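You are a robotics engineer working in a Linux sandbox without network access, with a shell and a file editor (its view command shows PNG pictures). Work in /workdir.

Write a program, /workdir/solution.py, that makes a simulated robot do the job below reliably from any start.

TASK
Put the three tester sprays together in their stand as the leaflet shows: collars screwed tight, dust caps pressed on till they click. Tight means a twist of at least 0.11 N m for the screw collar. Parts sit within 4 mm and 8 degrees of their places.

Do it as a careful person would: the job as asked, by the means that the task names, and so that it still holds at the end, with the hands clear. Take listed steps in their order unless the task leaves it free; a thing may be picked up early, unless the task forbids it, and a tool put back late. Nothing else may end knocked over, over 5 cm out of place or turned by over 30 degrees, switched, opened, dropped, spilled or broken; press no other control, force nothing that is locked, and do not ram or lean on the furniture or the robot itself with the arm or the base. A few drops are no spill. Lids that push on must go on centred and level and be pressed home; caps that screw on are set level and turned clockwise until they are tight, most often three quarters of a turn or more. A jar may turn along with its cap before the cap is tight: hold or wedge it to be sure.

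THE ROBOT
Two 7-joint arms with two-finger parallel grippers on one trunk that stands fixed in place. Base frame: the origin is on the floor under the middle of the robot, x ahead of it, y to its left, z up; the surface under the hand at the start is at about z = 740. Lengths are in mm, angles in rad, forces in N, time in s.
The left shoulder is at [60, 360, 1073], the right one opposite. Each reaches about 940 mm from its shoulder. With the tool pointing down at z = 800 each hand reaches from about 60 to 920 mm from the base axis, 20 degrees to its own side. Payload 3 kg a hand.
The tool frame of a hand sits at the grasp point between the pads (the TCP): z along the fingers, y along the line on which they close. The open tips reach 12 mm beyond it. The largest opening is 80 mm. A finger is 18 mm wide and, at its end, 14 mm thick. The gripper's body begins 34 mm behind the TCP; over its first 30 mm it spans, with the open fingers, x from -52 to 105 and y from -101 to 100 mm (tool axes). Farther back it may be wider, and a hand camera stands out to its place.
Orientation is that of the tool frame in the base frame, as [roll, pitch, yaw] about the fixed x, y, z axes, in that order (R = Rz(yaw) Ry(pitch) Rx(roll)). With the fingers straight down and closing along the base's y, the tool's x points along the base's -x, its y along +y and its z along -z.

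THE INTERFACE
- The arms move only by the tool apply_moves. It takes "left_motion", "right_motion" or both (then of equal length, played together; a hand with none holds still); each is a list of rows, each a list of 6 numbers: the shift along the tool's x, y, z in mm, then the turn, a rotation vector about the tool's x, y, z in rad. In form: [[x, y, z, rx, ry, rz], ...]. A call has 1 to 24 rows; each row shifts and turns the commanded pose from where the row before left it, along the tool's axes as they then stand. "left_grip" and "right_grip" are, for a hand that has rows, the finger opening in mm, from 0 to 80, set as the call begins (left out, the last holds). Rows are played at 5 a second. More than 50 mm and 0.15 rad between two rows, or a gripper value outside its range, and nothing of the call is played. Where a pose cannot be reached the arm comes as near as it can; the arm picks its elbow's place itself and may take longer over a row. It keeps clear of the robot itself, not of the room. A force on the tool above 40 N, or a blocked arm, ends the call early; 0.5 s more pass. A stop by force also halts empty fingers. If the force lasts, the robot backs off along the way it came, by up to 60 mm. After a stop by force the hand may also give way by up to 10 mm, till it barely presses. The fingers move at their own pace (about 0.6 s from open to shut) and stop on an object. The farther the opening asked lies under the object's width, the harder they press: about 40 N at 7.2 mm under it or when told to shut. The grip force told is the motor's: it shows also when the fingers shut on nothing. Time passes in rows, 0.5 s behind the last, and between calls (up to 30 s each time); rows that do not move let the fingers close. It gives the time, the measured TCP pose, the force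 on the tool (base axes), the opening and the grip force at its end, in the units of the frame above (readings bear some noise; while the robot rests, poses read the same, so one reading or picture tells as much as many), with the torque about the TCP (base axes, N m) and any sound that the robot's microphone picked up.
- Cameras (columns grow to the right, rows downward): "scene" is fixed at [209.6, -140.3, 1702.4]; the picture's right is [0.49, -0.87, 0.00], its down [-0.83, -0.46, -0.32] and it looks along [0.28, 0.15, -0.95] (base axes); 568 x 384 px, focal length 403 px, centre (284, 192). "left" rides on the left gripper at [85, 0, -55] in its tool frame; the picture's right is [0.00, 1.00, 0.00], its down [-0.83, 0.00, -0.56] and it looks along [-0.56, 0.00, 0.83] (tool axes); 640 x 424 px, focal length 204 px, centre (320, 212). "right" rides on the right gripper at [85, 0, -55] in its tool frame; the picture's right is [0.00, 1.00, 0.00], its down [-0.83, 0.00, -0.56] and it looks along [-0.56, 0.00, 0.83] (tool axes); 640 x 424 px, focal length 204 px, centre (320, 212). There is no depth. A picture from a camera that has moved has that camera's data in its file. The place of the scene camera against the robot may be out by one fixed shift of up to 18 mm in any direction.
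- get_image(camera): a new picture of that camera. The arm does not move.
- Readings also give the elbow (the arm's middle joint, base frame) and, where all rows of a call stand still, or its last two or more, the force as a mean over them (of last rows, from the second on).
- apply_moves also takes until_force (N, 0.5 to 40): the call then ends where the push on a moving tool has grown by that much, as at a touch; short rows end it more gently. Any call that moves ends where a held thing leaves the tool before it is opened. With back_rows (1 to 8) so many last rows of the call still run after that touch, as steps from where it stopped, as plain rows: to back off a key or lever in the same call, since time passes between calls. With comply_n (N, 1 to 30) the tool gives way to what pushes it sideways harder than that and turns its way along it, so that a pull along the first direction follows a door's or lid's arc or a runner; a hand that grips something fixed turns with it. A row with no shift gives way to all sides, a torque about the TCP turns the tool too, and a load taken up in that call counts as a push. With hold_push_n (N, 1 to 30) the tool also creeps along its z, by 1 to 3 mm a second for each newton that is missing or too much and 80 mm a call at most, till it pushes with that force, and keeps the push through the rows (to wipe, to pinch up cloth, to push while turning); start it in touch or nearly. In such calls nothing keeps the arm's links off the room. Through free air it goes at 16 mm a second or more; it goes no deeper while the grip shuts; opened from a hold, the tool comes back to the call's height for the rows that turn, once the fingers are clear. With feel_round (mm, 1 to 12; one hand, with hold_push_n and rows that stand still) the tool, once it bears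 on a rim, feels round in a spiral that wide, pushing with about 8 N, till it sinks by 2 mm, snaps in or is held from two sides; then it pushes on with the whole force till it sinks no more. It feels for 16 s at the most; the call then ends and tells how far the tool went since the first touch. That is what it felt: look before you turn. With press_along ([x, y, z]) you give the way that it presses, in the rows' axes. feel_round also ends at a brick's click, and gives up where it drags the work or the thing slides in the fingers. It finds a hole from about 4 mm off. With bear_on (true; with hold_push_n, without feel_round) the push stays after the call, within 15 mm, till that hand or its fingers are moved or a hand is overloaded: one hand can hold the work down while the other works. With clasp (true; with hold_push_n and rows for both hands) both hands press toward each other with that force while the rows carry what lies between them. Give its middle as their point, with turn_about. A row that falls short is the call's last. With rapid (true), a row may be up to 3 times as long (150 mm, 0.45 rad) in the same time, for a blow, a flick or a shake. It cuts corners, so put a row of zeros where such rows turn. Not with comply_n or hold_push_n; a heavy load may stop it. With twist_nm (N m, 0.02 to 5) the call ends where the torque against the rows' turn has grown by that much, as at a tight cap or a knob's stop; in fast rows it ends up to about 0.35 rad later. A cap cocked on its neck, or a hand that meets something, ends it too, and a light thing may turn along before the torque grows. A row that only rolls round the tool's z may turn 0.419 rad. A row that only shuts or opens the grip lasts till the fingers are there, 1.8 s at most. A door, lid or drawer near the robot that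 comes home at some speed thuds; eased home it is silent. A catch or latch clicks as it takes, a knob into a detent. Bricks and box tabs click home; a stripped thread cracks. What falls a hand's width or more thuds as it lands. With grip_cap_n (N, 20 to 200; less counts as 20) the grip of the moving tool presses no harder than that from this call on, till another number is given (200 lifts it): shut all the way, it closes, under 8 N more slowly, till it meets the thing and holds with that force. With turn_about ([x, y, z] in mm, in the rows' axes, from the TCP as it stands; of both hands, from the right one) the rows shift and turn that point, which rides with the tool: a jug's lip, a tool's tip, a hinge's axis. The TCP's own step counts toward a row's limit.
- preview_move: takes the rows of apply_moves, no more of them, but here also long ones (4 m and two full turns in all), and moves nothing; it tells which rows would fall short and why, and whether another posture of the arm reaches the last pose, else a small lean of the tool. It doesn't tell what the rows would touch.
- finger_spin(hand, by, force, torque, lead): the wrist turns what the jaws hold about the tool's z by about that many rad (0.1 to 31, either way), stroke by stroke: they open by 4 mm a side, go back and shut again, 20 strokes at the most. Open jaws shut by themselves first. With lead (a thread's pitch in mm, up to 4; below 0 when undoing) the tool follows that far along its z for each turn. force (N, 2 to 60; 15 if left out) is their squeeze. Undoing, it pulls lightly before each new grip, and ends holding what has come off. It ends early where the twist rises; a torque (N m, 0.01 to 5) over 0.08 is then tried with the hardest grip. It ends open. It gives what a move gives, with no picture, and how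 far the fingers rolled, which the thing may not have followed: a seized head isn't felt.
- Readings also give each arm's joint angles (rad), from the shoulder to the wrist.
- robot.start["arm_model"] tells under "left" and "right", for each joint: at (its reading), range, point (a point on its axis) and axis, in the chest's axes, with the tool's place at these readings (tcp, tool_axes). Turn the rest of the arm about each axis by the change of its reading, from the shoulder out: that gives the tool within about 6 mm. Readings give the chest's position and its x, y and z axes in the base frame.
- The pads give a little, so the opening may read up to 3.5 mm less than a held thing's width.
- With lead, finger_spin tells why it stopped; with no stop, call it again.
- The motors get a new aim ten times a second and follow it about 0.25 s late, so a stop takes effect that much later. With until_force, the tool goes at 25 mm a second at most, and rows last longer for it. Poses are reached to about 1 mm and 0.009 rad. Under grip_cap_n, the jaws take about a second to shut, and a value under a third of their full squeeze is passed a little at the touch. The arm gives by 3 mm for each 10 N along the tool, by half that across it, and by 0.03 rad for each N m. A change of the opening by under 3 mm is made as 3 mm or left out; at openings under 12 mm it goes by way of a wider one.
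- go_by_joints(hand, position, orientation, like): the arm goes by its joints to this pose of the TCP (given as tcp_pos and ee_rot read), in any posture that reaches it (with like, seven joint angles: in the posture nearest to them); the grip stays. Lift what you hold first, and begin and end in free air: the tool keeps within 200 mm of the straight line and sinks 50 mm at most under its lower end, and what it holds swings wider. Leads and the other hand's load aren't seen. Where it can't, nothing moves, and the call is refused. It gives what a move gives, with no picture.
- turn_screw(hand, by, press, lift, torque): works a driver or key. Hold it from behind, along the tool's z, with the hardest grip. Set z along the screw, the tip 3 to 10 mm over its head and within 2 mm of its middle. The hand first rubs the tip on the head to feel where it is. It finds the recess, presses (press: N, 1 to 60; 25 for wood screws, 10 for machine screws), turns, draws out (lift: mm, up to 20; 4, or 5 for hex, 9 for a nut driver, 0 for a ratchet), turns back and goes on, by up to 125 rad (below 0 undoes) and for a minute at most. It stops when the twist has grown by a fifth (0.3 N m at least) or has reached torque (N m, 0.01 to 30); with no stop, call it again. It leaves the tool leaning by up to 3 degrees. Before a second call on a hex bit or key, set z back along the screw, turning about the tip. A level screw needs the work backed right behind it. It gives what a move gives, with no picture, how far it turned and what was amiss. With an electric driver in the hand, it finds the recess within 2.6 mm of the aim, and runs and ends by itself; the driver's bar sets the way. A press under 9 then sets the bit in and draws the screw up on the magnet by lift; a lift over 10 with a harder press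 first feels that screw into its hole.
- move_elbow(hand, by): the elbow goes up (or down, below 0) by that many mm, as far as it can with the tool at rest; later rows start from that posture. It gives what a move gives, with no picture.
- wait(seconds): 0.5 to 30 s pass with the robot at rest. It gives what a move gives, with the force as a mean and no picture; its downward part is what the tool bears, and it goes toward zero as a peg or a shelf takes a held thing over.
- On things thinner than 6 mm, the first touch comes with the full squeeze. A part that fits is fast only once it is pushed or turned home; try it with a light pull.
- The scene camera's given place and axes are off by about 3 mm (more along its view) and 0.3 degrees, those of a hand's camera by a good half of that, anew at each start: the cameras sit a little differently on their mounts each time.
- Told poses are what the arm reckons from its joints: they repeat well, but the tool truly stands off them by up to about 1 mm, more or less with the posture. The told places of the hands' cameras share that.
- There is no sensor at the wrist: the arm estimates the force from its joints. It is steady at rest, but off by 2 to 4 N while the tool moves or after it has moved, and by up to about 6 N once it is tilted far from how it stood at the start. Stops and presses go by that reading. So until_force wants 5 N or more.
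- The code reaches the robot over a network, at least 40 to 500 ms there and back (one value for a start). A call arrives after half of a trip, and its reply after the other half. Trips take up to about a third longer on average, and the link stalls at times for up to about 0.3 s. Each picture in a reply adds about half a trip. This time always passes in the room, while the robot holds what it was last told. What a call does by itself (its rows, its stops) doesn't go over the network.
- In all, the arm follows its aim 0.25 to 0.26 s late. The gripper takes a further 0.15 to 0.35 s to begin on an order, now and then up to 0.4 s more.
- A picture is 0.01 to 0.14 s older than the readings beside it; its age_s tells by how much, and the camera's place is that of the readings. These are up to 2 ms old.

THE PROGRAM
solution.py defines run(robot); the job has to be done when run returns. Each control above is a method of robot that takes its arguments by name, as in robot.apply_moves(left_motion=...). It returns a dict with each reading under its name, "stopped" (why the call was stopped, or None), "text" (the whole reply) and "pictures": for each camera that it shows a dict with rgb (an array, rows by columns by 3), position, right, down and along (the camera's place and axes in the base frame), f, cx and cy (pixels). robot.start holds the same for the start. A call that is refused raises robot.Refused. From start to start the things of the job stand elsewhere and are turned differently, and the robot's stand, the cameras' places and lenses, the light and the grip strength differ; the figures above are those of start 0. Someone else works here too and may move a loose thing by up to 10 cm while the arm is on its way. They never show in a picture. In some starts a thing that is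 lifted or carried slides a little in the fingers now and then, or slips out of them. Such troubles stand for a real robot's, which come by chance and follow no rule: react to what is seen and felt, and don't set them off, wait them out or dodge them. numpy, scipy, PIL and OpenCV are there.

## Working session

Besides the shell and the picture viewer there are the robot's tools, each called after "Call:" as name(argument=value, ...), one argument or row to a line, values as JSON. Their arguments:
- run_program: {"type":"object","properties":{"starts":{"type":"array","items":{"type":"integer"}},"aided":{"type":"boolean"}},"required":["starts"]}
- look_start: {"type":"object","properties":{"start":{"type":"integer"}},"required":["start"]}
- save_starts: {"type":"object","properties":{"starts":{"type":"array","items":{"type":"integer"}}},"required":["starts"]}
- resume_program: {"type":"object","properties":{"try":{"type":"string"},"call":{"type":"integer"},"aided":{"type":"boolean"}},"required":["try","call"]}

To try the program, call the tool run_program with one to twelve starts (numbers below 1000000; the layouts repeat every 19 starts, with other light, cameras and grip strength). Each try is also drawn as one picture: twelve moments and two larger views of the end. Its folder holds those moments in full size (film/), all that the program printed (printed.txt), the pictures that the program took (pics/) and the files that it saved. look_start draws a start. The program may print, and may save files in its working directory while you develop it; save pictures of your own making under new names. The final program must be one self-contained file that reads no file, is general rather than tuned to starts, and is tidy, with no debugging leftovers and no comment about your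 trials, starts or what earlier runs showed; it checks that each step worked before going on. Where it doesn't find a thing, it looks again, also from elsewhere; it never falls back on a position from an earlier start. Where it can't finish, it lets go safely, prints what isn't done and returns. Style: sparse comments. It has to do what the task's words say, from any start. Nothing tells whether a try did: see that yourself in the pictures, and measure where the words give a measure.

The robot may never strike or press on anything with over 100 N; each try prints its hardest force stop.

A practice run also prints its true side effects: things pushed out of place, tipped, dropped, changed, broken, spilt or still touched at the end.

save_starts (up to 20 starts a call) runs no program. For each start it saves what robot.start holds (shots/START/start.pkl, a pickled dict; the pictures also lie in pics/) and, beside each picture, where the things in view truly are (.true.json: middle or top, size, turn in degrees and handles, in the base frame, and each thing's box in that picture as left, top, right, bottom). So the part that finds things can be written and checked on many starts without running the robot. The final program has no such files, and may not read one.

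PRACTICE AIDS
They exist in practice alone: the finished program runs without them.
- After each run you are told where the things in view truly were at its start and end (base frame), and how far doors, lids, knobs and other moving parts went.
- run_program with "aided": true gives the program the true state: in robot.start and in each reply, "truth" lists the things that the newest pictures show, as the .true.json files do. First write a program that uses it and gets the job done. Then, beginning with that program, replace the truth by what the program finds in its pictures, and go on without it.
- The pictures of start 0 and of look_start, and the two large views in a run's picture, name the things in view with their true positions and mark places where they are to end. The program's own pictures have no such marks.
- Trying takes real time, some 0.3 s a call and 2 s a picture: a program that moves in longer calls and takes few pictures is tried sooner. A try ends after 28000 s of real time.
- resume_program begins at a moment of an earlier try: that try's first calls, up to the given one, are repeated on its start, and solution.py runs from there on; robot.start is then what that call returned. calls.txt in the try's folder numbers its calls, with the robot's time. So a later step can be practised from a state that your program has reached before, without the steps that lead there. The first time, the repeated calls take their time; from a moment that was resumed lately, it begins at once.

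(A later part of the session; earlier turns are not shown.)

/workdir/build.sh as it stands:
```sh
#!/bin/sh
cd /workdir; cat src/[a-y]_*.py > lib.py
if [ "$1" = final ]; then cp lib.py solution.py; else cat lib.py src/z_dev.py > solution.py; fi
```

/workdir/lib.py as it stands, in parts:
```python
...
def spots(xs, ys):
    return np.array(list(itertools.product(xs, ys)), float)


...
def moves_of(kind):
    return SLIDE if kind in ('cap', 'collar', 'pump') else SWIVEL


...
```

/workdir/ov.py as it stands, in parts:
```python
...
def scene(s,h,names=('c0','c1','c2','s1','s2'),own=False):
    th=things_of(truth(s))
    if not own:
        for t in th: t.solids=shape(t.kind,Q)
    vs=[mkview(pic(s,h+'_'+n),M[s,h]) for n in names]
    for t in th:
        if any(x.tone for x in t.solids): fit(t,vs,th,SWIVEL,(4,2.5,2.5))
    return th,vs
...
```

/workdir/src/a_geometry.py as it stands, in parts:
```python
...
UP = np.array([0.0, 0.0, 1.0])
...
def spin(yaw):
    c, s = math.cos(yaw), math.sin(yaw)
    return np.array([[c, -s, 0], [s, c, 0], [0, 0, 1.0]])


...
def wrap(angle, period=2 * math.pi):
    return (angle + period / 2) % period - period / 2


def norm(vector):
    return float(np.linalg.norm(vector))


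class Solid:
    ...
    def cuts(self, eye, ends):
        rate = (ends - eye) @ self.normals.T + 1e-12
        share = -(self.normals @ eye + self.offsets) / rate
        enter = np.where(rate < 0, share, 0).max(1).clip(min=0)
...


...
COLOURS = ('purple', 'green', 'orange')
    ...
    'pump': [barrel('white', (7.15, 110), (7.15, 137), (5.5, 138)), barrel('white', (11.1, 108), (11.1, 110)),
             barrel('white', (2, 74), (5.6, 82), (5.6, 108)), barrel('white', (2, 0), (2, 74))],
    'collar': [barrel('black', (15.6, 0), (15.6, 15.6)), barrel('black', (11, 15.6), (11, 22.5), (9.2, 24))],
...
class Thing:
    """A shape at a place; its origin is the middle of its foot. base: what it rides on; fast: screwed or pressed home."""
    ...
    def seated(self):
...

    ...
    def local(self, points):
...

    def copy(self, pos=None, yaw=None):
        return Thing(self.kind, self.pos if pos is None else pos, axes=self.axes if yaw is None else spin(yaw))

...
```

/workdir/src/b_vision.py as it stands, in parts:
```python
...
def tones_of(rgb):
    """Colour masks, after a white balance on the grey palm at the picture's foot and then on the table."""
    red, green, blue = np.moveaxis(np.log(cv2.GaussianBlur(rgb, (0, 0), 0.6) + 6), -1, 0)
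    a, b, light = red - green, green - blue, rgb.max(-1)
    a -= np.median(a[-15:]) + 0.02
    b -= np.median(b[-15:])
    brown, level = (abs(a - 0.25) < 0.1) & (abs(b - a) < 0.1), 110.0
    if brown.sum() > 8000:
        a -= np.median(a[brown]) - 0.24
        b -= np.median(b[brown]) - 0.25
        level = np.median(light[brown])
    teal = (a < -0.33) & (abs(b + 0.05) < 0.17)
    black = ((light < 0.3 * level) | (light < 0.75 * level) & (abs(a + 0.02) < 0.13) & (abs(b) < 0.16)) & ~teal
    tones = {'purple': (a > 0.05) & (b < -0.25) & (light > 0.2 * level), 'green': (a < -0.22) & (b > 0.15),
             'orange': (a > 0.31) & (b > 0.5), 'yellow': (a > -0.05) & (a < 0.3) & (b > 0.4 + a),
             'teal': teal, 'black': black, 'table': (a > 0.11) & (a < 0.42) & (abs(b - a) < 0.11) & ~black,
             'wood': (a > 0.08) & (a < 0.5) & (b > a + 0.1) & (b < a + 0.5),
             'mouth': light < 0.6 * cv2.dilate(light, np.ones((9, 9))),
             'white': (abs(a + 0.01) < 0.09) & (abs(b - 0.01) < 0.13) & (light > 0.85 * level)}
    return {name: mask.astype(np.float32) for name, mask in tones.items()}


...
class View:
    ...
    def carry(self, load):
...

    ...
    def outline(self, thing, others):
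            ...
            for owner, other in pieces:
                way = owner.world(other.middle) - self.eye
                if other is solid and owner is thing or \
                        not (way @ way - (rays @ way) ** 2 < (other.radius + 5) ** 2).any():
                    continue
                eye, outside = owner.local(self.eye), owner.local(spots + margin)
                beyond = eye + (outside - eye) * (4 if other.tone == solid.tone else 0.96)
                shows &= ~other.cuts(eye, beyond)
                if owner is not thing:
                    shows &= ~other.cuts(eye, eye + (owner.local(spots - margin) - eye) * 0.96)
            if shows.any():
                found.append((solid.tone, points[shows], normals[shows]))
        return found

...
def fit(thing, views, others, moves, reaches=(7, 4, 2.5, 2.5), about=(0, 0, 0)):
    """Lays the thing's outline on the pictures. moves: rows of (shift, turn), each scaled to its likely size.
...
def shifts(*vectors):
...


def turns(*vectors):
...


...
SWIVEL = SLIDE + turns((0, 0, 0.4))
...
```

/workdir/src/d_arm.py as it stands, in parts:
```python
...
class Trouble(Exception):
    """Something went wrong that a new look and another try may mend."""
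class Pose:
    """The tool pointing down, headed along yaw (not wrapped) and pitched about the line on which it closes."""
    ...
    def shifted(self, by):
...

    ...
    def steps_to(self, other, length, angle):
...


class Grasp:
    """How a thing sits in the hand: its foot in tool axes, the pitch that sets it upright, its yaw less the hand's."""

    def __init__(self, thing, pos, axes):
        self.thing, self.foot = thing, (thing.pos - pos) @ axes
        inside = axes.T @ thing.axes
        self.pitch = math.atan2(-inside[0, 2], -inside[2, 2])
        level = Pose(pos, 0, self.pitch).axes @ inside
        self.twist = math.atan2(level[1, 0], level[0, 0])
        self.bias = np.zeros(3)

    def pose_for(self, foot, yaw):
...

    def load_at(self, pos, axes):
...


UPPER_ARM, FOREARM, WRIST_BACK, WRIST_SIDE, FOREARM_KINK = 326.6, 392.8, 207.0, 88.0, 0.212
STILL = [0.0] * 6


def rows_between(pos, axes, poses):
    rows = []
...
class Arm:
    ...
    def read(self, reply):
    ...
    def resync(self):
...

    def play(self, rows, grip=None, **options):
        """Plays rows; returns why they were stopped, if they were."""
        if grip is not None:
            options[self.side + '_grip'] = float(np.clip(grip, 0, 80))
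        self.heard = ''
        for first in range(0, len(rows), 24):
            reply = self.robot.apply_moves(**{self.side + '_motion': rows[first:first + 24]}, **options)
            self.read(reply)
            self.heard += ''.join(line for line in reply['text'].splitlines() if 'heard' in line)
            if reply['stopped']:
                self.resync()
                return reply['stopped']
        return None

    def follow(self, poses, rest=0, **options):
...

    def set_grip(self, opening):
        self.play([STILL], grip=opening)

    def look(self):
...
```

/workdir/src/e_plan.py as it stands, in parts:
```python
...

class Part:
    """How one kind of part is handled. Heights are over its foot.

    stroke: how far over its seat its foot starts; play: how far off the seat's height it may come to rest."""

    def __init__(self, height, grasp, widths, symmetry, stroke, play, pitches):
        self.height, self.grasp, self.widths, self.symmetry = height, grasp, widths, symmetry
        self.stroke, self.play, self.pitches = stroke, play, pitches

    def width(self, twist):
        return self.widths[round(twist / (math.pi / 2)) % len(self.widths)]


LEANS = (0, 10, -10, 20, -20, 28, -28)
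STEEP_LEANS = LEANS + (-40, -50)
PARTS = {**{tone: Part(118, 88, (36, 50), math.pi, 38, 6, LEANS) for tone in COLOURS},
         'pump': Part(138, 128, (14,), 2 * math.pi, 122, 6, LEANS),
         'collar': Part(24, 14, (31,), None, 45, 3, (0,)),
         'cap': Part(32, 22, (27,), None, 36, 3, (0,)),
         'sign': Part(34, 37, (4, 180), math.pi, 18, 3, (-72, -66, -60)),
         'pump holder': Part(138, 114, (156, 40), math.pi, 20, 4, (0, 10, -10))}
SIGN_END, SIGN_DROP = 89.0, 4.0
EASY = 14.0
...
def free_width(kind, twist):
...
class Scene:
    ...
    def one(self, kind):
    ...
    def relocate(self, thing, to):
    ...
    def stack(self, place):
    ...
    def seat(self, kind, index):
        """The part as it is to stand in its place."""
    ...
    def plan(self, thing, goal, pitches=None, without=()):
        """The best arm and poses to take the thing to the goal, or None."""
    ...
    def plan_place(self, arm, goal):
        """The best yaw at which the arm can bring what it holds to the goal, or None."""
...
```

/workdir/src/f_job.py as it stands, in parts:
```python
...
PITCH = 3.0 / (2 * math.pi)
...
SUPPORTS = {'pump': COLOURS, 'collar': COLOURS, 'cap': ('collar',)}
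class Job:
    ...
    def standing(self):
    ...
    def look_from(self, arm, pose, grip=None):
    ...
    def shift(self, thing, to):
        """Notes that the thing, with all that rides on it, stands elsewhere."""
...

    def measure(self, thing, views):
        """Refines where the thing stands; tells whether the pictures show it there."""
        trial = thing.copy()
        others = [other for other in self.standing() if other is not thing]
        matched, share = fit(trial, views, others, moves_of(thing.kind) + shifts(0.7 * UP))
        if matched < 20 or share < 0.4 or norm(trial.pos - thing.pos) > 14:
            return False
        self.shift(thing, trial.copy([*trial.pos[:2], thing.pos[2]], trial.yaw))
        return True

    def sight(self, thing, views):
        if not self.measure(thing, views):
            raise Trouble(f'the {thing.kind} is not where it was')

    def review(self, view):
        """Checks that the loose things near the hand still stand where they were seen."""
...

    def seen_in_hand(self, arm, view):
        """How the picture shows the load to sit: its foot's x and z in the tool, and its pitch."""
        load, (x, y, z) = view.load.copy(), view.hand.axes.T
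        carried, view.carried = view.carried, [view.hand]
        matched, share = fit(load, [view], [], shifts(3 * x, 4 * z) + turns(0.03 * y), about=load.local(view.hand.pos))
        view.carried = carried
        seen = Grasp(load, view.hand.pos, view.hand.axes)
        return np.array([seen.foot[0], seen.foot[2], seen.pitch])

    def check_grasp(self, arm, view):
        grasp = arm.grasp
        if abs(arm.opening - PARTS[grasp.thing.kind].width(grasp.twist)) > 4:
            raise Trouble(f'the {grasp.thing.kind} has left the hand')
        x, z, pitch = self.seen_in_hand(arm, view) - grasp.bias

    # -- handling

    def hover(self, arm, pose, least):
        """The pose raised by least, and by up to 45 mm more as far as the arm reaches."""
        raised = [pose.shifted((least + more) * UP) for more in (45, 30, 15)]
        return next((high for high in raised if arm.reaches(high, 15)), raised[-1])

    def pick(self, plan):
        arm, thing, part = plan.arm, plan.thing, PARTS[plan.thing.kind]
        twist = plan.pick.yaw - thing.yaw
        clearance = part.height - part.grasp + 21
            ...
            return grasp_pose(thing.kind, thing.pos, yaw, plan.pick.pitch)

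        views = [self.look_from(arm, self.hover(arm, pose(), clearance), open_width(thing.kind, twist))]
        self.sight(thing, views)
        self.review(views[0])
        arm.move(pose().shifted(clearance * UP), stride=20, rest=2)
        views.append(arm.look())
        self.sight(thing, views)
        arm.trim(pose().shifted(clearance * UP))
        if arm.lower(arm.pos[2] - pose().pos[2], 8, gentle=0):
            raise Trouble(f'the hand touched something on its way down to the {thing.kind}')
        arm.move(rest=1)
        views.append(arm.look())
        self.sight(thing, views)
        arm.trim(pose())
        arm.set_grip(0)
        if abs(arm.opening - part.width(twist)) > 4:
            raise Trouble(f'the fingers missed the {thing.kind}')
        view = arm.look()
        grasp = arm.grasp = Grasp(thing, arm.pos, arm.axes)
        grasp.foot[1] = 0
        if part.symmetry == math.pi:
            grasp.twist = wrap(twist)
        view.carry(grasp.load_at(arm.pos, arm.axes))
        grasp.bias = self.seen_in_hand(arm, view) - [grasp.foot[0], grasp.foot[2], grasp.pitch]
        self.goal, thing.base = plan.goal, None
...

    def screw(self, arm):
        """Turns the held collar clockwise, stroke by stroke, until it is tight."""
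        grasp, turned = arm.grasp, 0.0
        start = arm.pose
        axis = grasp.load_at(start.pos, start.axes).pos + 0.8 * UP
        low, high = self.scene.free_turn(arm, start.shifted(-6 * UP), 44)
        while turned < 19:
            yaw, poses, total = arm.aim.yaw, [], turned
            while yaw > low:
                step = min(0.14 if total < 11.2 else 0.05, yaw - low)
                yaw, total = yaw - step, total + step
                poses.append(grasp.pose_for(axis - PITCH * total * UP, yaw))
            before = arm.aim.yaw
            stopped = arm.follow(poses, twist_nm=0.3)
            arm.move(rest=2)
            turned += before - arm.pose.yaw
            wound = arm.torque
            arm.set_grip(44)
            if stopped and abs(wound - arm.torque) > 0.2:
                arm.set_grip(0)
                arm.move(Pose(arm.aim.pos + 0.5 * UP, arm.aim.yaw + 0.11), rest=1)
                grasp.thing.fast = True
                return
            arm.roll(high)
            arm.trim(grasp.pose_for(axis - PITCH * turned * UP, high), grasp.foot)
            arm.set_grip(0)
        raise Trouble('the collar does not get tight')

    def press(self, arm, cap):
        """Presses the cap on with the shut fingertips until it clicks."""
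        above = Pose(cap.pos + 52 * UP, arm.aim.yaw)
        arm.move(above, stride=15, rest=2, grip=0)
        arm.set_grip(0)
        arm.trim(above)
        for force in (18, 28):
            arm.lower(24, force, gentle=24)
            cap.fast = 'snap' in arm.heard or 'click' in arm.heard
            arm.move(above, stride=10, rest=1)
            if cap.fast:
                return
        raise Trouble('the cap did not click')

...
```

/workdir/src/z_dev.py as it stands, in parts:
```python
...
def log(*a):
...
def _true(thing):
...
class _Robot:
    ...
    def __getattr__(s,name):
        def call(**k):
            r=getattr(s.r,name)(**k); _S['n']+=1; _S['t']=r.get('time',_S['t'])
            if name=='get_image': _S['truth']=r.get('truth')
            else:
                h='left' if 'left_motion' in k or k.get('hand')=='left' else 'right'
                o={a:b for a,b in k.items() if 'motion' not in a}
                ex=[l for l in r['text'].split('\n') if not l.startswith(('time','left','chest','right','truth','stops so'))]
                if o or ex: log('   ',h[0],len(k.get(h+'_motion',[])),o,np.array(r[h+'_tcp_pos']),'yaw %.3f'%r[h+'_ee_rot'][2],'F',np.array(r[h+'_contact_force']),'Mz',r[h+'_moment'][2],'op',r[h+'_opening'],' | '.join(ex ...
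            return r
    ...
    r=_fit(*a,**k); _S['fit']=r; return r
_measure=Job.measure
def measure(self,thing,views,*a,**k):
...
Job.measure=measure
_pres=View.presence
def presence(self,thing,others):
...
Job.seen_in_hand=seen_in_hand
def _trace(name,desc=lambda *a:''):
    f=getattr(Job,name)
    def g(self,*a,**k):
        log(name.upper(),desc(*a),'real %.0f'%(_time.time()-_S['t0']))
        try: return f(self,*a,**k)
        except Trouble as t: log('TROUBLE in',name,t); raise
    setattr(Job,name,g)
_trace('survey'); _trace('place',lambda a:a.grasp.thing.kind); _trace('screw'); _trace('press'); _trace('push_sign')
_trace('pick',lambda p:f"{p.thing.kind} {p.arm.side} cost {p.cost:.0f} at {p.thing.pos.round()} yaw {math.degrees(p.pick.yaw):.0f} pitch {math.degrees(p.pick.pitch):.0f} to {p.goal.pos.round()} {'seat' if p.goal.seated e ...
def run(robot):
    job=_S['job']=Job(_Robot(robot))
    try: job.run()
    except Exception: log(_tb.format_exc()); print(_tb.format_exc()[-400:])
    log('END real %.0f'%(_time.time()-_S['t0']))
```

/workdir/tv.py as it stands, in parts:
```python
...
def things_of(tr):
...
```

View /workdir/v/a.png

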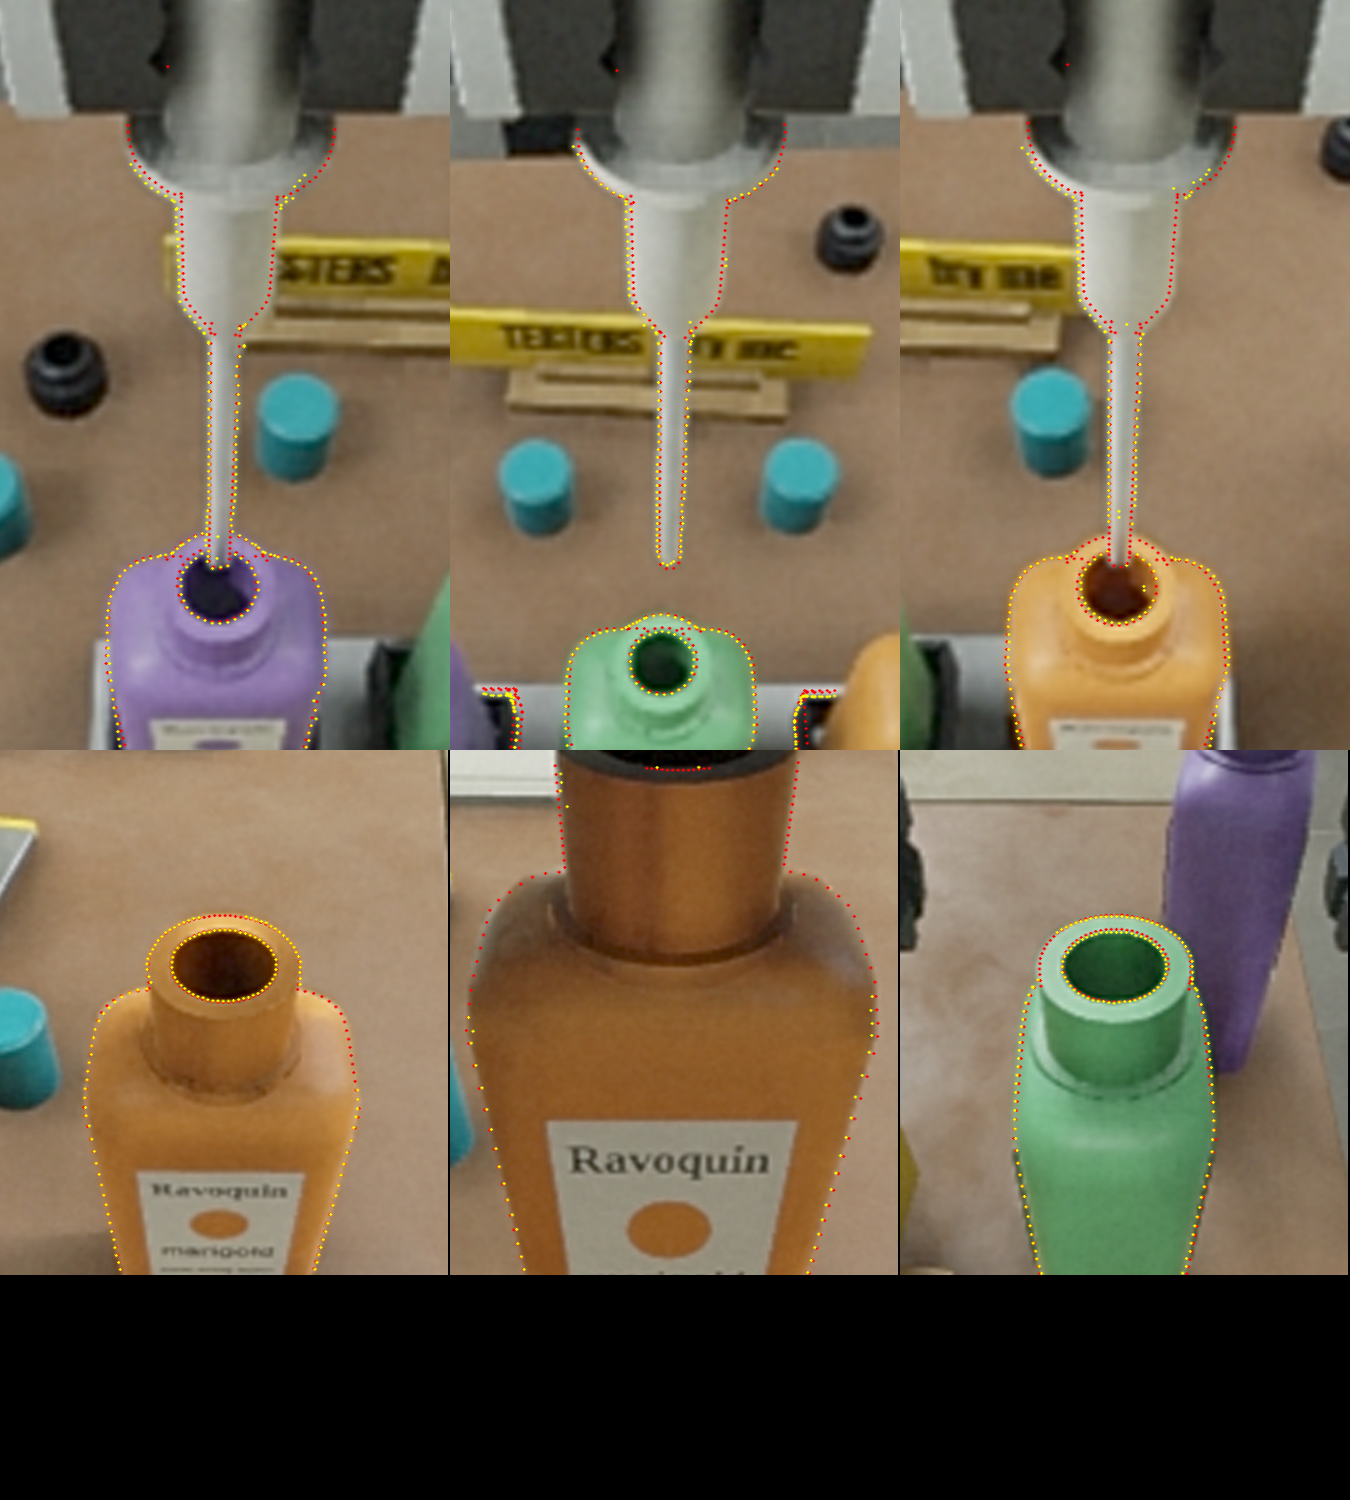

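```bash
cd /workdir; export OMP_NUM_THREADS=1; python3 - <<'E'
p='/workdir/src/a_geometry.py'; s=open(p).read()
s=s.replace("(2, 74), (5.6, 82), (5.6, 108)","(2.1, 74), (6, 82), (6, 108)").replace("(2, 0), (2, 74))","(2.1, 0), (2.1, 74))")
s=s.replace("""        return Thing(self.kind, self.pos if pos is None else pos, axes=self.axes if yaw is None else spin(yaw))""","""        return Thing(self.kind, self.pos if pos is None else pos, solids=self.solids,
                     axes=self.axes if yaw is None else spin(yaw))""")
open(p,'w').write(s)
p='/workdir/src/b_vision.py'; s=open(p).read()
s=s.replace("""                if owner is not thing:
                    shows &= ~other.cuts(eye, eye + (owner.local(spots - margin) - eye) * 0.96)
""","""                shows &= ~other.cuts(eye, eye + (owner.local(spots - margin) - eye) * 0.96)
""")
s=s.replace("(abs(b - 0.01) < 0.13) & (light > 0.85 * level)","(abs(b - 0.03) < 0.15) & (light > 0.8 * level)")
open(p,'w').write(s)

p='/workdir/src/d_arm.py'; s=open(p).read()
a=s.index('    def play(self'); b=s.index('    def set_grip')
s=s[:a]+'''    def follow(self, poses, rest=0, grip=None, **options):
        """Plays the poses as rows; returns why they were stopped, if they were."""
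        if grip is not None:
            options[self.side + '_grip'] = float(np.clip(grip, 0, 80))
        poses = poses + [(poses or [self.aim])[-1]] * rest or [self.aim]
        self.heard = ''
        for first in range(0, len(poses), 24):
            path = [self.aim, *poses[first:first + 24]]
            rows = rows_between(self.aim.pos, self.aim_axes, path[1:])
            reply = self.robot.apply_moves(**{self.side + '_motion': rows}, **options)
            self.read(reply)
            self.heard += ''.join(line for line in reply['text'].splitlines() if 'heard' in line)
            stopped = reply['stopped']
            self.aim = self.nearest_on(path) if stopped else path[-1]
            self.aim_axes = self.aim.axes
            if stopped:
                if 'measured one' in stopped:
                    self.resync()
                return stopped
        return None

    def nearest_on(self, path):
        fine = [path[0]] + [pose for a, b in zip(path, path[1:]) for pose in a.steps_to(b, 0.2, 0.004)]
        return min(fine, key=lambda pose: norm(pose.pos - self.pos) + 100 * norm(pose.axes - self.axes))

    def move(self, *corners, stride=45.0, rest=0, grip=None):
        """Goes through free air, from corner to corner."""
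        poses, last = [], self.aim
        for corner in corners:
            steps = last.steps_to(corner, stride, 0.14)
            poses += [last] * bool(poses and steps) + steps
            last = corner
        stopped = self.follow(poses, rest, grip)
        if stopped:
            raise Trouble(f'the {self.side} arm was stopped: {stopped}')
        missed = norm(self.pos - self.aim.pos)
        if rest and missed > 2:
            self.resync()
            if missed > 15:
                raise Trouble(f'the {self.side} arm fell short')

    def roll(self, yaw):
        """Turns the upright tool about itself."""
        if self.follow(self.aim.steps_to(Pose(self.aim.pos, yaw), 1, 0.4), rest=1):
            raise Trouble(f'the {self.side} hand was stopped while turning')

    def trim(self, goal, foot=(0, 0, 0), within=0.5):
        """Nudges the hand until the point foot (tool axes) stands as it would in the goal pose."""
        for share in (1, 0.6):
            off = goal.pos + goal.axes @ foot - self.pos - self.axes @ foot
            swing = goal.yaw - self.pose.yaw
            if norm(off * [1, 1, 0.3]) < within and abs(swing) + abs(goal.pitch - self.aim.pitch) < within / 80:
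                return
            self.move(Pose(self.aim.pos + share * off, self.aim.yaw + share * swing, goal.pitch), stride=15, rest=1)

    def lower(self, by, force, gentle=0.0):
        """Goes straight down, the last part slowly, until the push has grown by force; tells whether it has."""
        slow = self.aim.shifted(-max(by - gentle, 0) * UP)
        poses = self.aim.steps_to(slow, max(5.0, by / 10), 1) + slow.steps_to(self.aim.shifted(-by * UP), 2.5, 1)
        stopped = self.follow(poses, until_force=force)
        if stopped and 'as much as was asked' not in stopped:
            raise Trouble(f'the {self.side} arm was stopped: {stopped}')
        return bool(stopped)

'''+s[b:]
s=s.replace("self.play([STILL], grip=opening)","self.follow([], grip=opening)").replace("STILL = [0.0] * 6\n","").replace("        self.bias = np.zeros(3)\n","")
open(p,'w').write(s)

p='/workdir/src/e_plan.py'; s=open(p).read()
a=s.index('class Part:'); b=s.index('    def width(')
s=s[:a]+'''class Part:
    """How one kind of part is handled. Heights are over its foot.

    stroke: how far over its seat its foot starts; play: how far off the seat's height it may come to rest;
    slack: how far off centre it still goes in."""

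    def __init__(self, height, grasp, widths, symmetry, stroke, play, slack, pitches):
        self.height, self.grasp, self.widths, self.symmetry = height, grasp, widths, symmetry
        self.stroke, self.play, self.slack, self.pitches = stroke, play, slack, pitches

'''+s[b:]
s=s.replace("38, 6, LEANS","36, 6, 2.0, LEANS").replace("122, 6, LEANS","120, 5, 3.0, LEANS").replace("45, 3, (0,)","45, 2.5, 0.9, (0,)").replace("36, 3, (0,)","34, 3, 1.3, (0,)").replace("18, 3, (-72","18, 3, 1.5, (-72").replace("20, 4, (0, 10","20, 4, 3.0, (0, 10")
s=s.replace("SIGN_END, SIGN_DROP = 89.0, 4.0","SIGN_END = 89.0")
open(p,'w').write(s)

p='/workdir/src/f_job.py'; s=open(p).read()
a=s.index('    def measure(self'); b=s.index('    def sight(')
s=s[:a]+'''    def locate(self, thing, views, moves):
        """The thing as the pictures show it near its known place, or None."""
        trial = thing.copy()
        matched, share = fit(trial, views, [other for other in self.standing() if other is not thing], moves)
        if matched < 20 or share < 0.4 or norm(trial.pos - thing.pos) > 14:
            return None
        return trial.copy([*trial.pos[:2], thing.pos[2]], trial.yaw)

    def measure(self, thing, views):
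        """Refines where the thing stands; tells whether the pictures show it there."""
        seen = self.locate(thing, views, moves_of(thing.kind) + shifts(0.3 * UP))
        if seen:
            self.shift(thing, seen)
        return bool(seen)

'''+s[b:]
a=s.index('    def seen_in_hand'); b=s.index('    # -- handling')
s=s[:a]+'''    def check_grasp(self, arm, view):
        """Sees how the load sits in the fingers, in which it may have slid."""
        grasp, load, (x, y, z) = arm.grasp, view.load, view.hand.axes.T
        part = PARTS[load.kind]
        if abs(arm.opening - part.width(grasp.twist)) > 4:
            raise Trouble(f'the {load.kind} has left the hand')
        swing = 0.015 if part.height > 50 or load.kind == 'sign' else 0.003
        moves = shifts(0.6 * x, 1.5 * z) + turns(swing * y)
        matched, share = fit(load, [view], [], moves, about=load.local(view.hand.pos))
        if matched > 30 and share > 0.4:
            arm.grasp = Grasp(grasp.thing, view.hand.pos, view.hand.axes, load)
            if abs(arm.grasp.pitch - grasp.pitch) < 0.035:
                arm.grasp.pitch = grasp.pitch
        view.carry(arm.grasp.load_at(view.hand.pos, view.hand.axes))

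'''+s[b:]
a=s.index('        arm.trim(pose().shifted(clearance'); b=s.index('    def screw(')
s=s[:a]+'''        arm.trim(pose().shifted(clearance * UP), within=1.3)
        if arm.lower(arm.pos[2] - pose().pos[2], 8):
            raise Trouble(f'the hand touched something on its way down to the {thing.kind}')
        arm.set_grip(0)
        if abs(arm.opening - part.width(twist)) > 4:
            raise Trouble(f'the fingers missed the {thing.kind}')
        arm.grasp = Grasp(thing, arm.pos, arm.axes)
        arm.grasp.foot[1] = 0
        if part.symmetry == math.pi:
            arm.grasp.twist = wrap(twist)
        self.goal, thing.base = plan.goal, None
        arm.move(arm.aim.shifted((part.stroke if thing.kind == 'pump' else 30) * UP), stride=20)

    def sight_goal(self, goal, views):
        """Where the load's foot is to go, by what it is to stand on."""
        if not goal.seated:
            return goal
        stand = self.scene.one('stand')
        self.sight(stand, views)
        goal = self.scene.seat(goal.kind, goal.index)
        for under in self.scene.stack(goal.pos):
            if under.kind in SUPPORTS.get(goal.kind, ()):
                if goal.kind == 'collar':
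                    seen = self.locate(under, views, shifts((0.2, 0, 0), (0, 0.2, 0), 0.3 * UP) + turns(0.02 * UP))
                    under = seen or under
                else:
                    self.sight(under, views)
                goal.pos[:2] = under.pos[:2]
        return goal

    def place(self, arm):
        """Brings what the arm holds to its goal and sets it down."""
        thing, goal = arm.grasp.thing, self.goal
        part = PARTS[thing.kind]
        goal = self.scene.seat(thing.kind, goal.index) if goal.seated else goal
        yaw = self.scene.plan_place(arm, goal)
        if yaw is None:
            raise Trouble(f'there is no room to set the {thing.kind} down')
        twist, stroke = yaw - goal.yaw, part.stroke if goal.seated else 12
        lead = goal.axes @ [0, -25, 0] * (thing.kind == 'sign')

        def pose(offset):
            return arm.grasp.pose_for(goal.pos + offset, yaw + wrap(goal.yaw + twist - yaw))

        views = [self.look_from(arm, self.hover(arm, pose(lead), stroke))]
        self.check_grasp(arm, views[0])
        goal = self.sight_goal(goal, views)
        self.review(views[0])
        arm.move(pose(lead + stroke * UP), stride=20, rest=2)
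        views.append(arm.look())
        self.check_grasp(arm, views[1])
        goal = self.sight_goal(goal, views)
        self.sink(arm, pose(0), stroke)
        if thing.kind == 'collar' and goal.seated:
            self.screw(arm)
        self.let_go(arm, goal.pos[2] - 6 * thing.fast)
        thing.base = goal.base
        for under in self.scene.stack(goal.pos) if thing.kind == 'pump' else ():
            under.solids = [solid for solid in under.solids if solid.tone != 'mouth']
        self.sight(thing, [arm.look()])

    def sink(self, arm, seated, rise):
        """Lowers the load home. Where it stops on a rim, lifts it and tries the likeliest other spot."""
        foot, part = arm.grasp.foot, PARTS[arm.grasp.thing.kind]
        offsets = np.c_[spots(*[np.linspace(-3.5, 3.5, 29) * part.slack] * 2), np.zeros(29 ** 2)]
        fresh = np.exp(-0.5 * ((offsets @ spin(seated.yaw) / part.slack / [1.4, 1, 1]) ** 2).sum(1))
        belief, rim = fresh, None
        for _ in range(14):
            arm.trim(seated.shifted(offsets[belief.argmax()] + rise * UP), foot, within=max(0.4, part.slack / 3))
            touched = arm.lower(rise + part.play + 3, 6, gentle=part.play + 11)
            at = arm.pos + arm.axes @ foot - seated.pos - seated.axes @ foot
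            if touched and abs(at[2]) < part.play:
                return
            if not touched or at[2] < 0:
                break
            if rim is None or abs(at[2] - rim) > 3:
                belief, rim = fresh, at[2]
            belief = belief * (1 - 0.97 * np.exp(-(np.linalg.norm((offsets - at)[:, :2], axis=1) / part.slack) ** 4))
            rise = at[2] + 3
            arm.move(arm.aim.shifted(3.5 * UP))
        raise Trouble(f'the {arm.grasp.thing.kind} did not reach its place')

    def let_go(self, arm, height):
        grasp, thing = arm.grasp, arm.grasp.thing
        part, load = PARTS[thing.kind], grasp.load_at(arm.pos, arm.axes)
        self.scene.relocate(thing, thing.copy([*load.pos[:2], height], load.yaw))
        arm.grasp = None
        arm.set_grip(free_width(thing.kind, grasp.twist))
        arm.move(arm.aim.shifted((part.height - part.grasp + 34) * UP), stride=20, rest=2)

'''+s[b:]
s=s.replace("arm.trim(grasp.pose_for(axis - PITCH * turned * UP, high), grasp.foot)","arm.trim(grasp.pose_for(axis - PITCH * turned * UP, high), grasp.foot, within=0.8)")
s=s.replace("""        arm.move(above, stride=15, rest=2, grip=0)
        arm.set_grip(0)
        arm.trim(above)
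""","""        arm.set_grip(0)
        arm.move(above, stride=15, rest=1)
""")
s=s.replace("arm.lower(24, force, gentle=24)","arm.lower(22, force, gentle=18)").replace("arm.move(above, stride=10, rest=1)","arm.move(above, stride=10)")
open(p,'w').write(s)
p='/workdir/src/d_arm.py'; s=open(p).read()
s=s.replace("""    def __init__(self, thing, pos, axes):
        self.thing, self.foot = thing, (thing.pos - pos) @ axes
        inside = axes.T @ thing.axes
""","""    def __init__(self, thing, pos, axes, seen=None):
        seen = seen or thing
        self.thing, self.foot = thing, (seen.pos - pos) @ axes
        inside = axes.T @ seen.axes
""")
open(p,'w').write(s)
p='/workdir/src/z_dev.py'; s=open(p).read()
a=s.index('_measure=Job.measure'); b=s.index('_pres=View')
s=s[:a]+'''_locate=Job.locate
def locate(self,thing,views,*a,**k):
    r=_locate(self,thing,views,*a,**k); t=r or thing
    log('  locate',thing.kind,len(views),bool(r),'n',_S['fit'][0],'sh',_S['fit'][1],'d',(t.pos-thing.pos)[:2],'%.1f'%math.degrees(wrap(t.yaw-thing.yaw)),'at',t.pos,_true(t)); return r
Job.locate=locate
'''+s[b:]
a=s.index('_sih='); b=s.index('def _trace')
s=s[:a]+'''_cg=Job.check_grasp
def check_grasp(self,arm,view):
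    g=arm.grasp; before=_true(view.load); ld=view.load; _cg(self,arm,view); s=Grasp(ld,view.hand.pos,view.hand.axes)
    log('  inhand',g.thing.kind,'n',_S['fit'][0],'sh',_S['fit'][1],'dfoot',s.foot-g.foot,'dpitch %.1f'%math.degrees(s.pitch-g.pitch),'before',before[:22],'after',_true(view.load))
Job.check_grasp=check_grasp
'''+s[b:]
s=s.replace("_trace('screw');","_trace('screw'); _trace('sink');").replace("print(_tb.format_exc()[-400:])","print(_tb.format_exc().splitlines()[-1][:200])")
s=s.replace("if o or ex: log(","o={a.replace(h+'_',''):b for a,b in o.items()}; ex=[l.replace('the force on the tool changed by as much as was asked','TOUCH').split('; the commanded pose now lies')[0] for l in ex]\n                if o or ex: log(")
open(p,'w').write(s)
E
./build.sh; cat > t4.py <<'E'
from rv import *
def tr(v,t):
    c=[x for x in things_of(v.truth) if x.kind==t.kind]; x=min(c,key=lambda x:norm(x.pos-t.pos)); return (x.pos-t.pos).round(1)
for ns in ((110,112),(138,140),(165,167)):
    vs=[load('017',n) for n in ns]; T=vs[1].things
    b=min([t for t in T if t.kind in COLOURS],key=lambda t:norm((t.pos-vs[1].hand.pos)[:2])); t=b.copy()
    for v in vs:
        ld=v.load; x,y,z=v.hand.axes.T; p=ld.pos.copy(); r=fit(ld,[v],[],shifts(.6*x,1.5*z)+turns(.015*y),about=ld.local(v.hand.pos)); print('   inhand',r,((ld.pos-p)@v.hand.axes).round(1))
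    print(b.kind,fit(t,vs,[x for x in T if x is not b],SWIVEL+shifts(.3*UP)),tr(vs[1],t))
E
python3 t4.py; python3 t2.py 0 4 12 13 > o1 & python3 t2.py 1 7 17 18 > o2; wait; cat o1 o2
```

```text
   inhand (117, 0.6610169491525424) [ 0.4 -0.   0.3]
   inhand (104, 0.5909090909090909) [ 0.5 -0.   0.2]
purple (193, 0.8772727272727273) [-1.3  0.2 -0.1]
   inhand (120, 0.6857142857142857) [-0.6 -0.  -0.4]
   inhand (108, 0.6067415730337079) [ 0.5 -0.  -0.3]
green (209, 0.9372197309417041) [-1.4  0.4  0. ]
   inhand (118, 0.6483516483516484) [ 0.6 -0.  -0.7]
   inhand (98, 0.5444444444444444) [2.  0.  0.1]
orange (176, 0.8502415458937198) [-1.6 -0.6 -0.3]
0 [] 18 ['green 1.0 3'] 4.7 0.0
4 [] 18 ['orange 0.4 6'] 4.0 0.0
12 [] 18 ['purple 3.1 11', 'green 1.8 3', 'orange 2.7 1', 'pump holder 2.2 0', 'pump 2.2 0', 'cap 2.1 0', 'collar 4.9 0'] 4.3 0.0
13 [] 18 ['green 1.2 2', 'orange 1.0 4', 'pump 2.4 0', 'pump 2.3 0'] 4.3 0.0
1 [] 18 ['purple 2.0 3', 'cap 3.0 0', 'collar 2.2 0'] 7.1 0.0
7 [] 18 ['green 2.5 3', 'orange 2.2 0'] 7.3 0.0
17 [] 18 ['purple 1.4 5'] 6.6 0.0
18 [] 18 ['purple 1.2 6'] 4.1 0.0
```

```bash
cd /workdir && ls && wc -l src/*.py && cat build.sh && cat src/a_geometry.py
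```

```text
ba.py
base_explore.py
build.sh
cal.py
cs.py
data.py
det.py
ex2.py
exp.py
exp_head.py
lay.py
layouts.txt
lib.py
mk_worlds.py
mont.py
mounts.pkl
o1
o2
ortho.py
ov.py
ov2.py
padmounts.pkl
pics
pl.py
pl2.py
pl3.py
runs
rv.py
shots
show.py
solution.py
src
start0
t1.py
t2.py
t3.py
t4.py
top.py
tv.py
v
worlds.pkl
  164 src/a_geometry.py
  224 src/b_vision.py
  114 src/c_search.py
  186 src/d_arm.py
  284 src/e_plan.py
  413 src/f_job.py
   71 src/z_dev.py
 1456 total
#!/bin/sh
cd /workdir; cat src/[a-y]_*.py > lib.py
if [ "$1" = final ]; then cp lib.py solution.py; else cat lib.py src/z_dev.py > solution.py; fi
"""Puts three tester sprays together in their stand: bottles, pumps, collars, caps, then the sign."""
import collections
import functools
import itertools
import math

import cv2
import numpy as np
from scipy.optimize import least_squares
from scipy.spatial import ConvexHull, cKDTree
from scipy.spatial.transform import Rotation

TABLE = 740.0
UP = np.array([0.0, 0.0, 1.0])


# ---------------------------------------------------------------- shapes

def spin(yaw):
    c, s = math.cos(yaw), math.sin(yaw)
    return np.array([[c, -s, 0], [s, c, 0], [0, 0, 1.0]])


def turn(vector):
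    return Rotation.from_rotvec(vector).as_matrix()


def wrap(angle, period=2 * math.pi):
    return (angle + period / 2) % period - period / 2


def norm(vector):
    return float(np.linalg.norm(vector))


class Solid:
    """A convex piece of one colour."""

    def __init__(self, points, tone):
        points = np.asarray(points, float)
        hull = ConvexHull(points)
        planes = np.unique(hull.equations.round(5), axis=0)
        self.points, self.faces, self.tone = points[hull.vertices], points[hull.simplices], tone
        self.normals, self.offsets = planes[:, :3], planes[:, 3]
        self.middle = self.points.mean(0)
        self.radius = np.linalg.norm(self.points - self.middle, axis=1).max()

    def cuts(self, eye, ends):
        rate = (ends - eye) @ self.normals.T + 1e-12
        share = -(self.normals @ eye + self.offsets) / rate
        enter = np.where(rate < 0, share, 0).max(1).clip(min=0)
        return enter < np.where(rate > 0, share, 1).min(1).clip(max=1)


def block(xs, ys, zs, tone):
    return Solid(list(itertools.product(xs, ys, zs)), tone)


def ring(radius, z, half=(0, 0), count=24):
    """A circle, or with half a rounded rectangle."""
    angles = (np.arange(count) + 0.5) * 2 * math.pi / count
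    around = np.c_[np.cos(angles), np.sin(angles)]
    return np.c_[radius * around + np.sign(around) * half, np.full(count, float(z))]


def barrel(tone, *rings):
    return Solid(np.vstack([ring(*r) for r in rings]), tone)


def trough(x, y, inner, wall, floor, top, flare):
    """Four walls, each with a lip that leans out by flare (sideways, up)."""
    solids = []
    for axis, side in itertools.product((0, 1), (-1, 1)):
        def section(out, z, thickness):
            corners = [(side * (inner[axis] / 2 + out + t), end * (inner[1 - axis] / 2 + wall), z)
                       for t in (0, thickness) for end in (-1, 1)]
            return [(x + c[axis], y + c[1 - axis], z) for c in corners]
        solids.append(Solid(section(0, floor, wall) + section(0, top, wall), 'black'))
        solids.append(Solid(section(0, top, wall) + section(flare[0], top + flare[1], flare[2]), 'black'))
    return solids


def bottle_shape(tone):
    half = (13.9, 6.8)
    return [barrel(tone, (9.1, 0, half), (11, 3, half), (11, 91.6, half), (9, 97.8, half), (5, 100.6, half)),
            barrel(tone, (11.9, 100.6), (11.9, 118)), barrel('mouth', (8.3, 117.9), (8.3, 118))]


COLOURS = ('purple', 'green', 'orange')
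POCKETS = [np.array([x, 12.6, 10.0]) for x in (-78, 0, 78)]
SLOT = np.array([0, -27.5, 10.0])
SEAT_HEIGHTS = {'pump': 10.0, 'collar': 113.0, 'cap': 124.0}
RACK = [np.array([0, y, 14.0]) for y in (-48, 0, 48)]
SHAPES = {
    **{tone: bottle_shape(tone) for tone in COLOURS},
    'pump': [barrel('white', (7.15, 110), (7.15, 137), (5.5, 138)), barrel('white', (11.1, 108), (11.1, 110)),
             barrel('white', (2.1, 74), (6, 82), (6, 108)), barrel('white', (2.1, 0), (2.1, 74))],
    'collar': [barrel('black', (15.6, 0), (15.6, 15.6)), barrel('black', (11, 15.6), (11, 22.5), (9.2, 24))],
    'cap': [barrel('teal', (13.5, 0), (13.5, 30.1), (11.7, 32))],
    'sign': [block((-90, 90), (-1.9, 1.9), (0, 34), 'yellow')],
    'stand': [block((-115, 115), (-47.5, 47.5), (0, 10), None),
              *[wall for x, y, _ in POCKETS for wall in trough(x, y, (51.5, 37.8), 4, 10, 32.1, (2.1, 1, 2.1))],
              *trough(*SLOT[:2], (181.1, 4.7), 4.2, 10, 13, (2.3, 3.2, 1.5))],
    'pump holder': [block((-30, 30), (-80, 80), (0, 8), 'wood'), block((-20, 20), (-78, 78), (112, 122), 'wood'),
                    block((-20, 20), (-78, -68), (8, 112), 'wood'), block((-20, 20), (68, 78), (8, 112), 'wood')],
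    'sign holder': [block((-60, 60), (-20, 20), (0, 10), None), block((-50, 50), (-8, 8), (10, 18), None)],
    'leaflet': [Solid([(x, y, z) for x in (-215, 215) for y, z in ((-6, 0), (120, 268), (193, 0))], None)],
}


class Thing:
    """A shape at a place; its origin is the middle of its foot. base: what it rides on; fast: screwed or pressed home."""

    def __init__(self, kind, pos, yaw=0.0, solids=None, axes=None):
        self.kind, self.pos = kind, np.array(pos, float)
        self.axes = spin(yaw) if axes is None else axes
        self.solids = solids or SHAPES[kind]
        self.base, self.index, self.fast = None, None, False

    @property
    def yaw(self):
        return math.atan2(self.axes[1, 0], self.axes[0, 0])

    @property
    def seated(self):
        return self.base is not None and self.base.kind == 'stand'

    def world(self, points):
        return np.asarray(points, float) @ self.axes.T + self.pos

    def local(self, points):
        return (np.asarray(points, float) - self.pos) @ self.axes

    def copy(self, pos=None, yaw=None):
        return Thing(self.kind, self.pos if pos is None else pos, solids=self.solids,
                     axes=self.axes if yaw is None else spin(yaw))

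    def skin(self):
        return self.world(skin_of(self.kind))


@functools.lru_cache(None)
def skin_of(kind):
    """Points all over a shape's surface."""
    gap = 10.0 if kind == 'leaflet' else 4.0
    points = []
    for solid in SHAPES[kind]:
        for a, b, c in solid.faces:
            n = int(max(norm(b - a), norm(c - a), norm(c - b)) / gap) + 1
            i, j = np.triu_indices(n + 1)
            points.append(a + np.outer(i / n, b - a) + np.outer((j - i) / n, c - a))
    points = np.vstack(points)
    return points[np.unique(np.round(points / gap), axis=0, return_index=True)[1]]


def hand_shape(opening):
    """What the hand's own camera sees of it, in tool axes."""
    solids = [block((-20, 20), (-104, 104), (-110, -34), None)]
    for side in (-1, 1):
        def section(inner, outer, z):
            return [(x, side * (opening / 2 + y), z) for x in (-9.5, 9.5) for y in (inner, outer)]
        solids.append(Solid(section(0.8, 14.5, 10.5) + section(0.8, 14.5, -5), 'black'))
        solids.append(Solid(section(8, 15, -5) + section(12, 27, -22) + section(0, 27, -36), None))
    return solids
```

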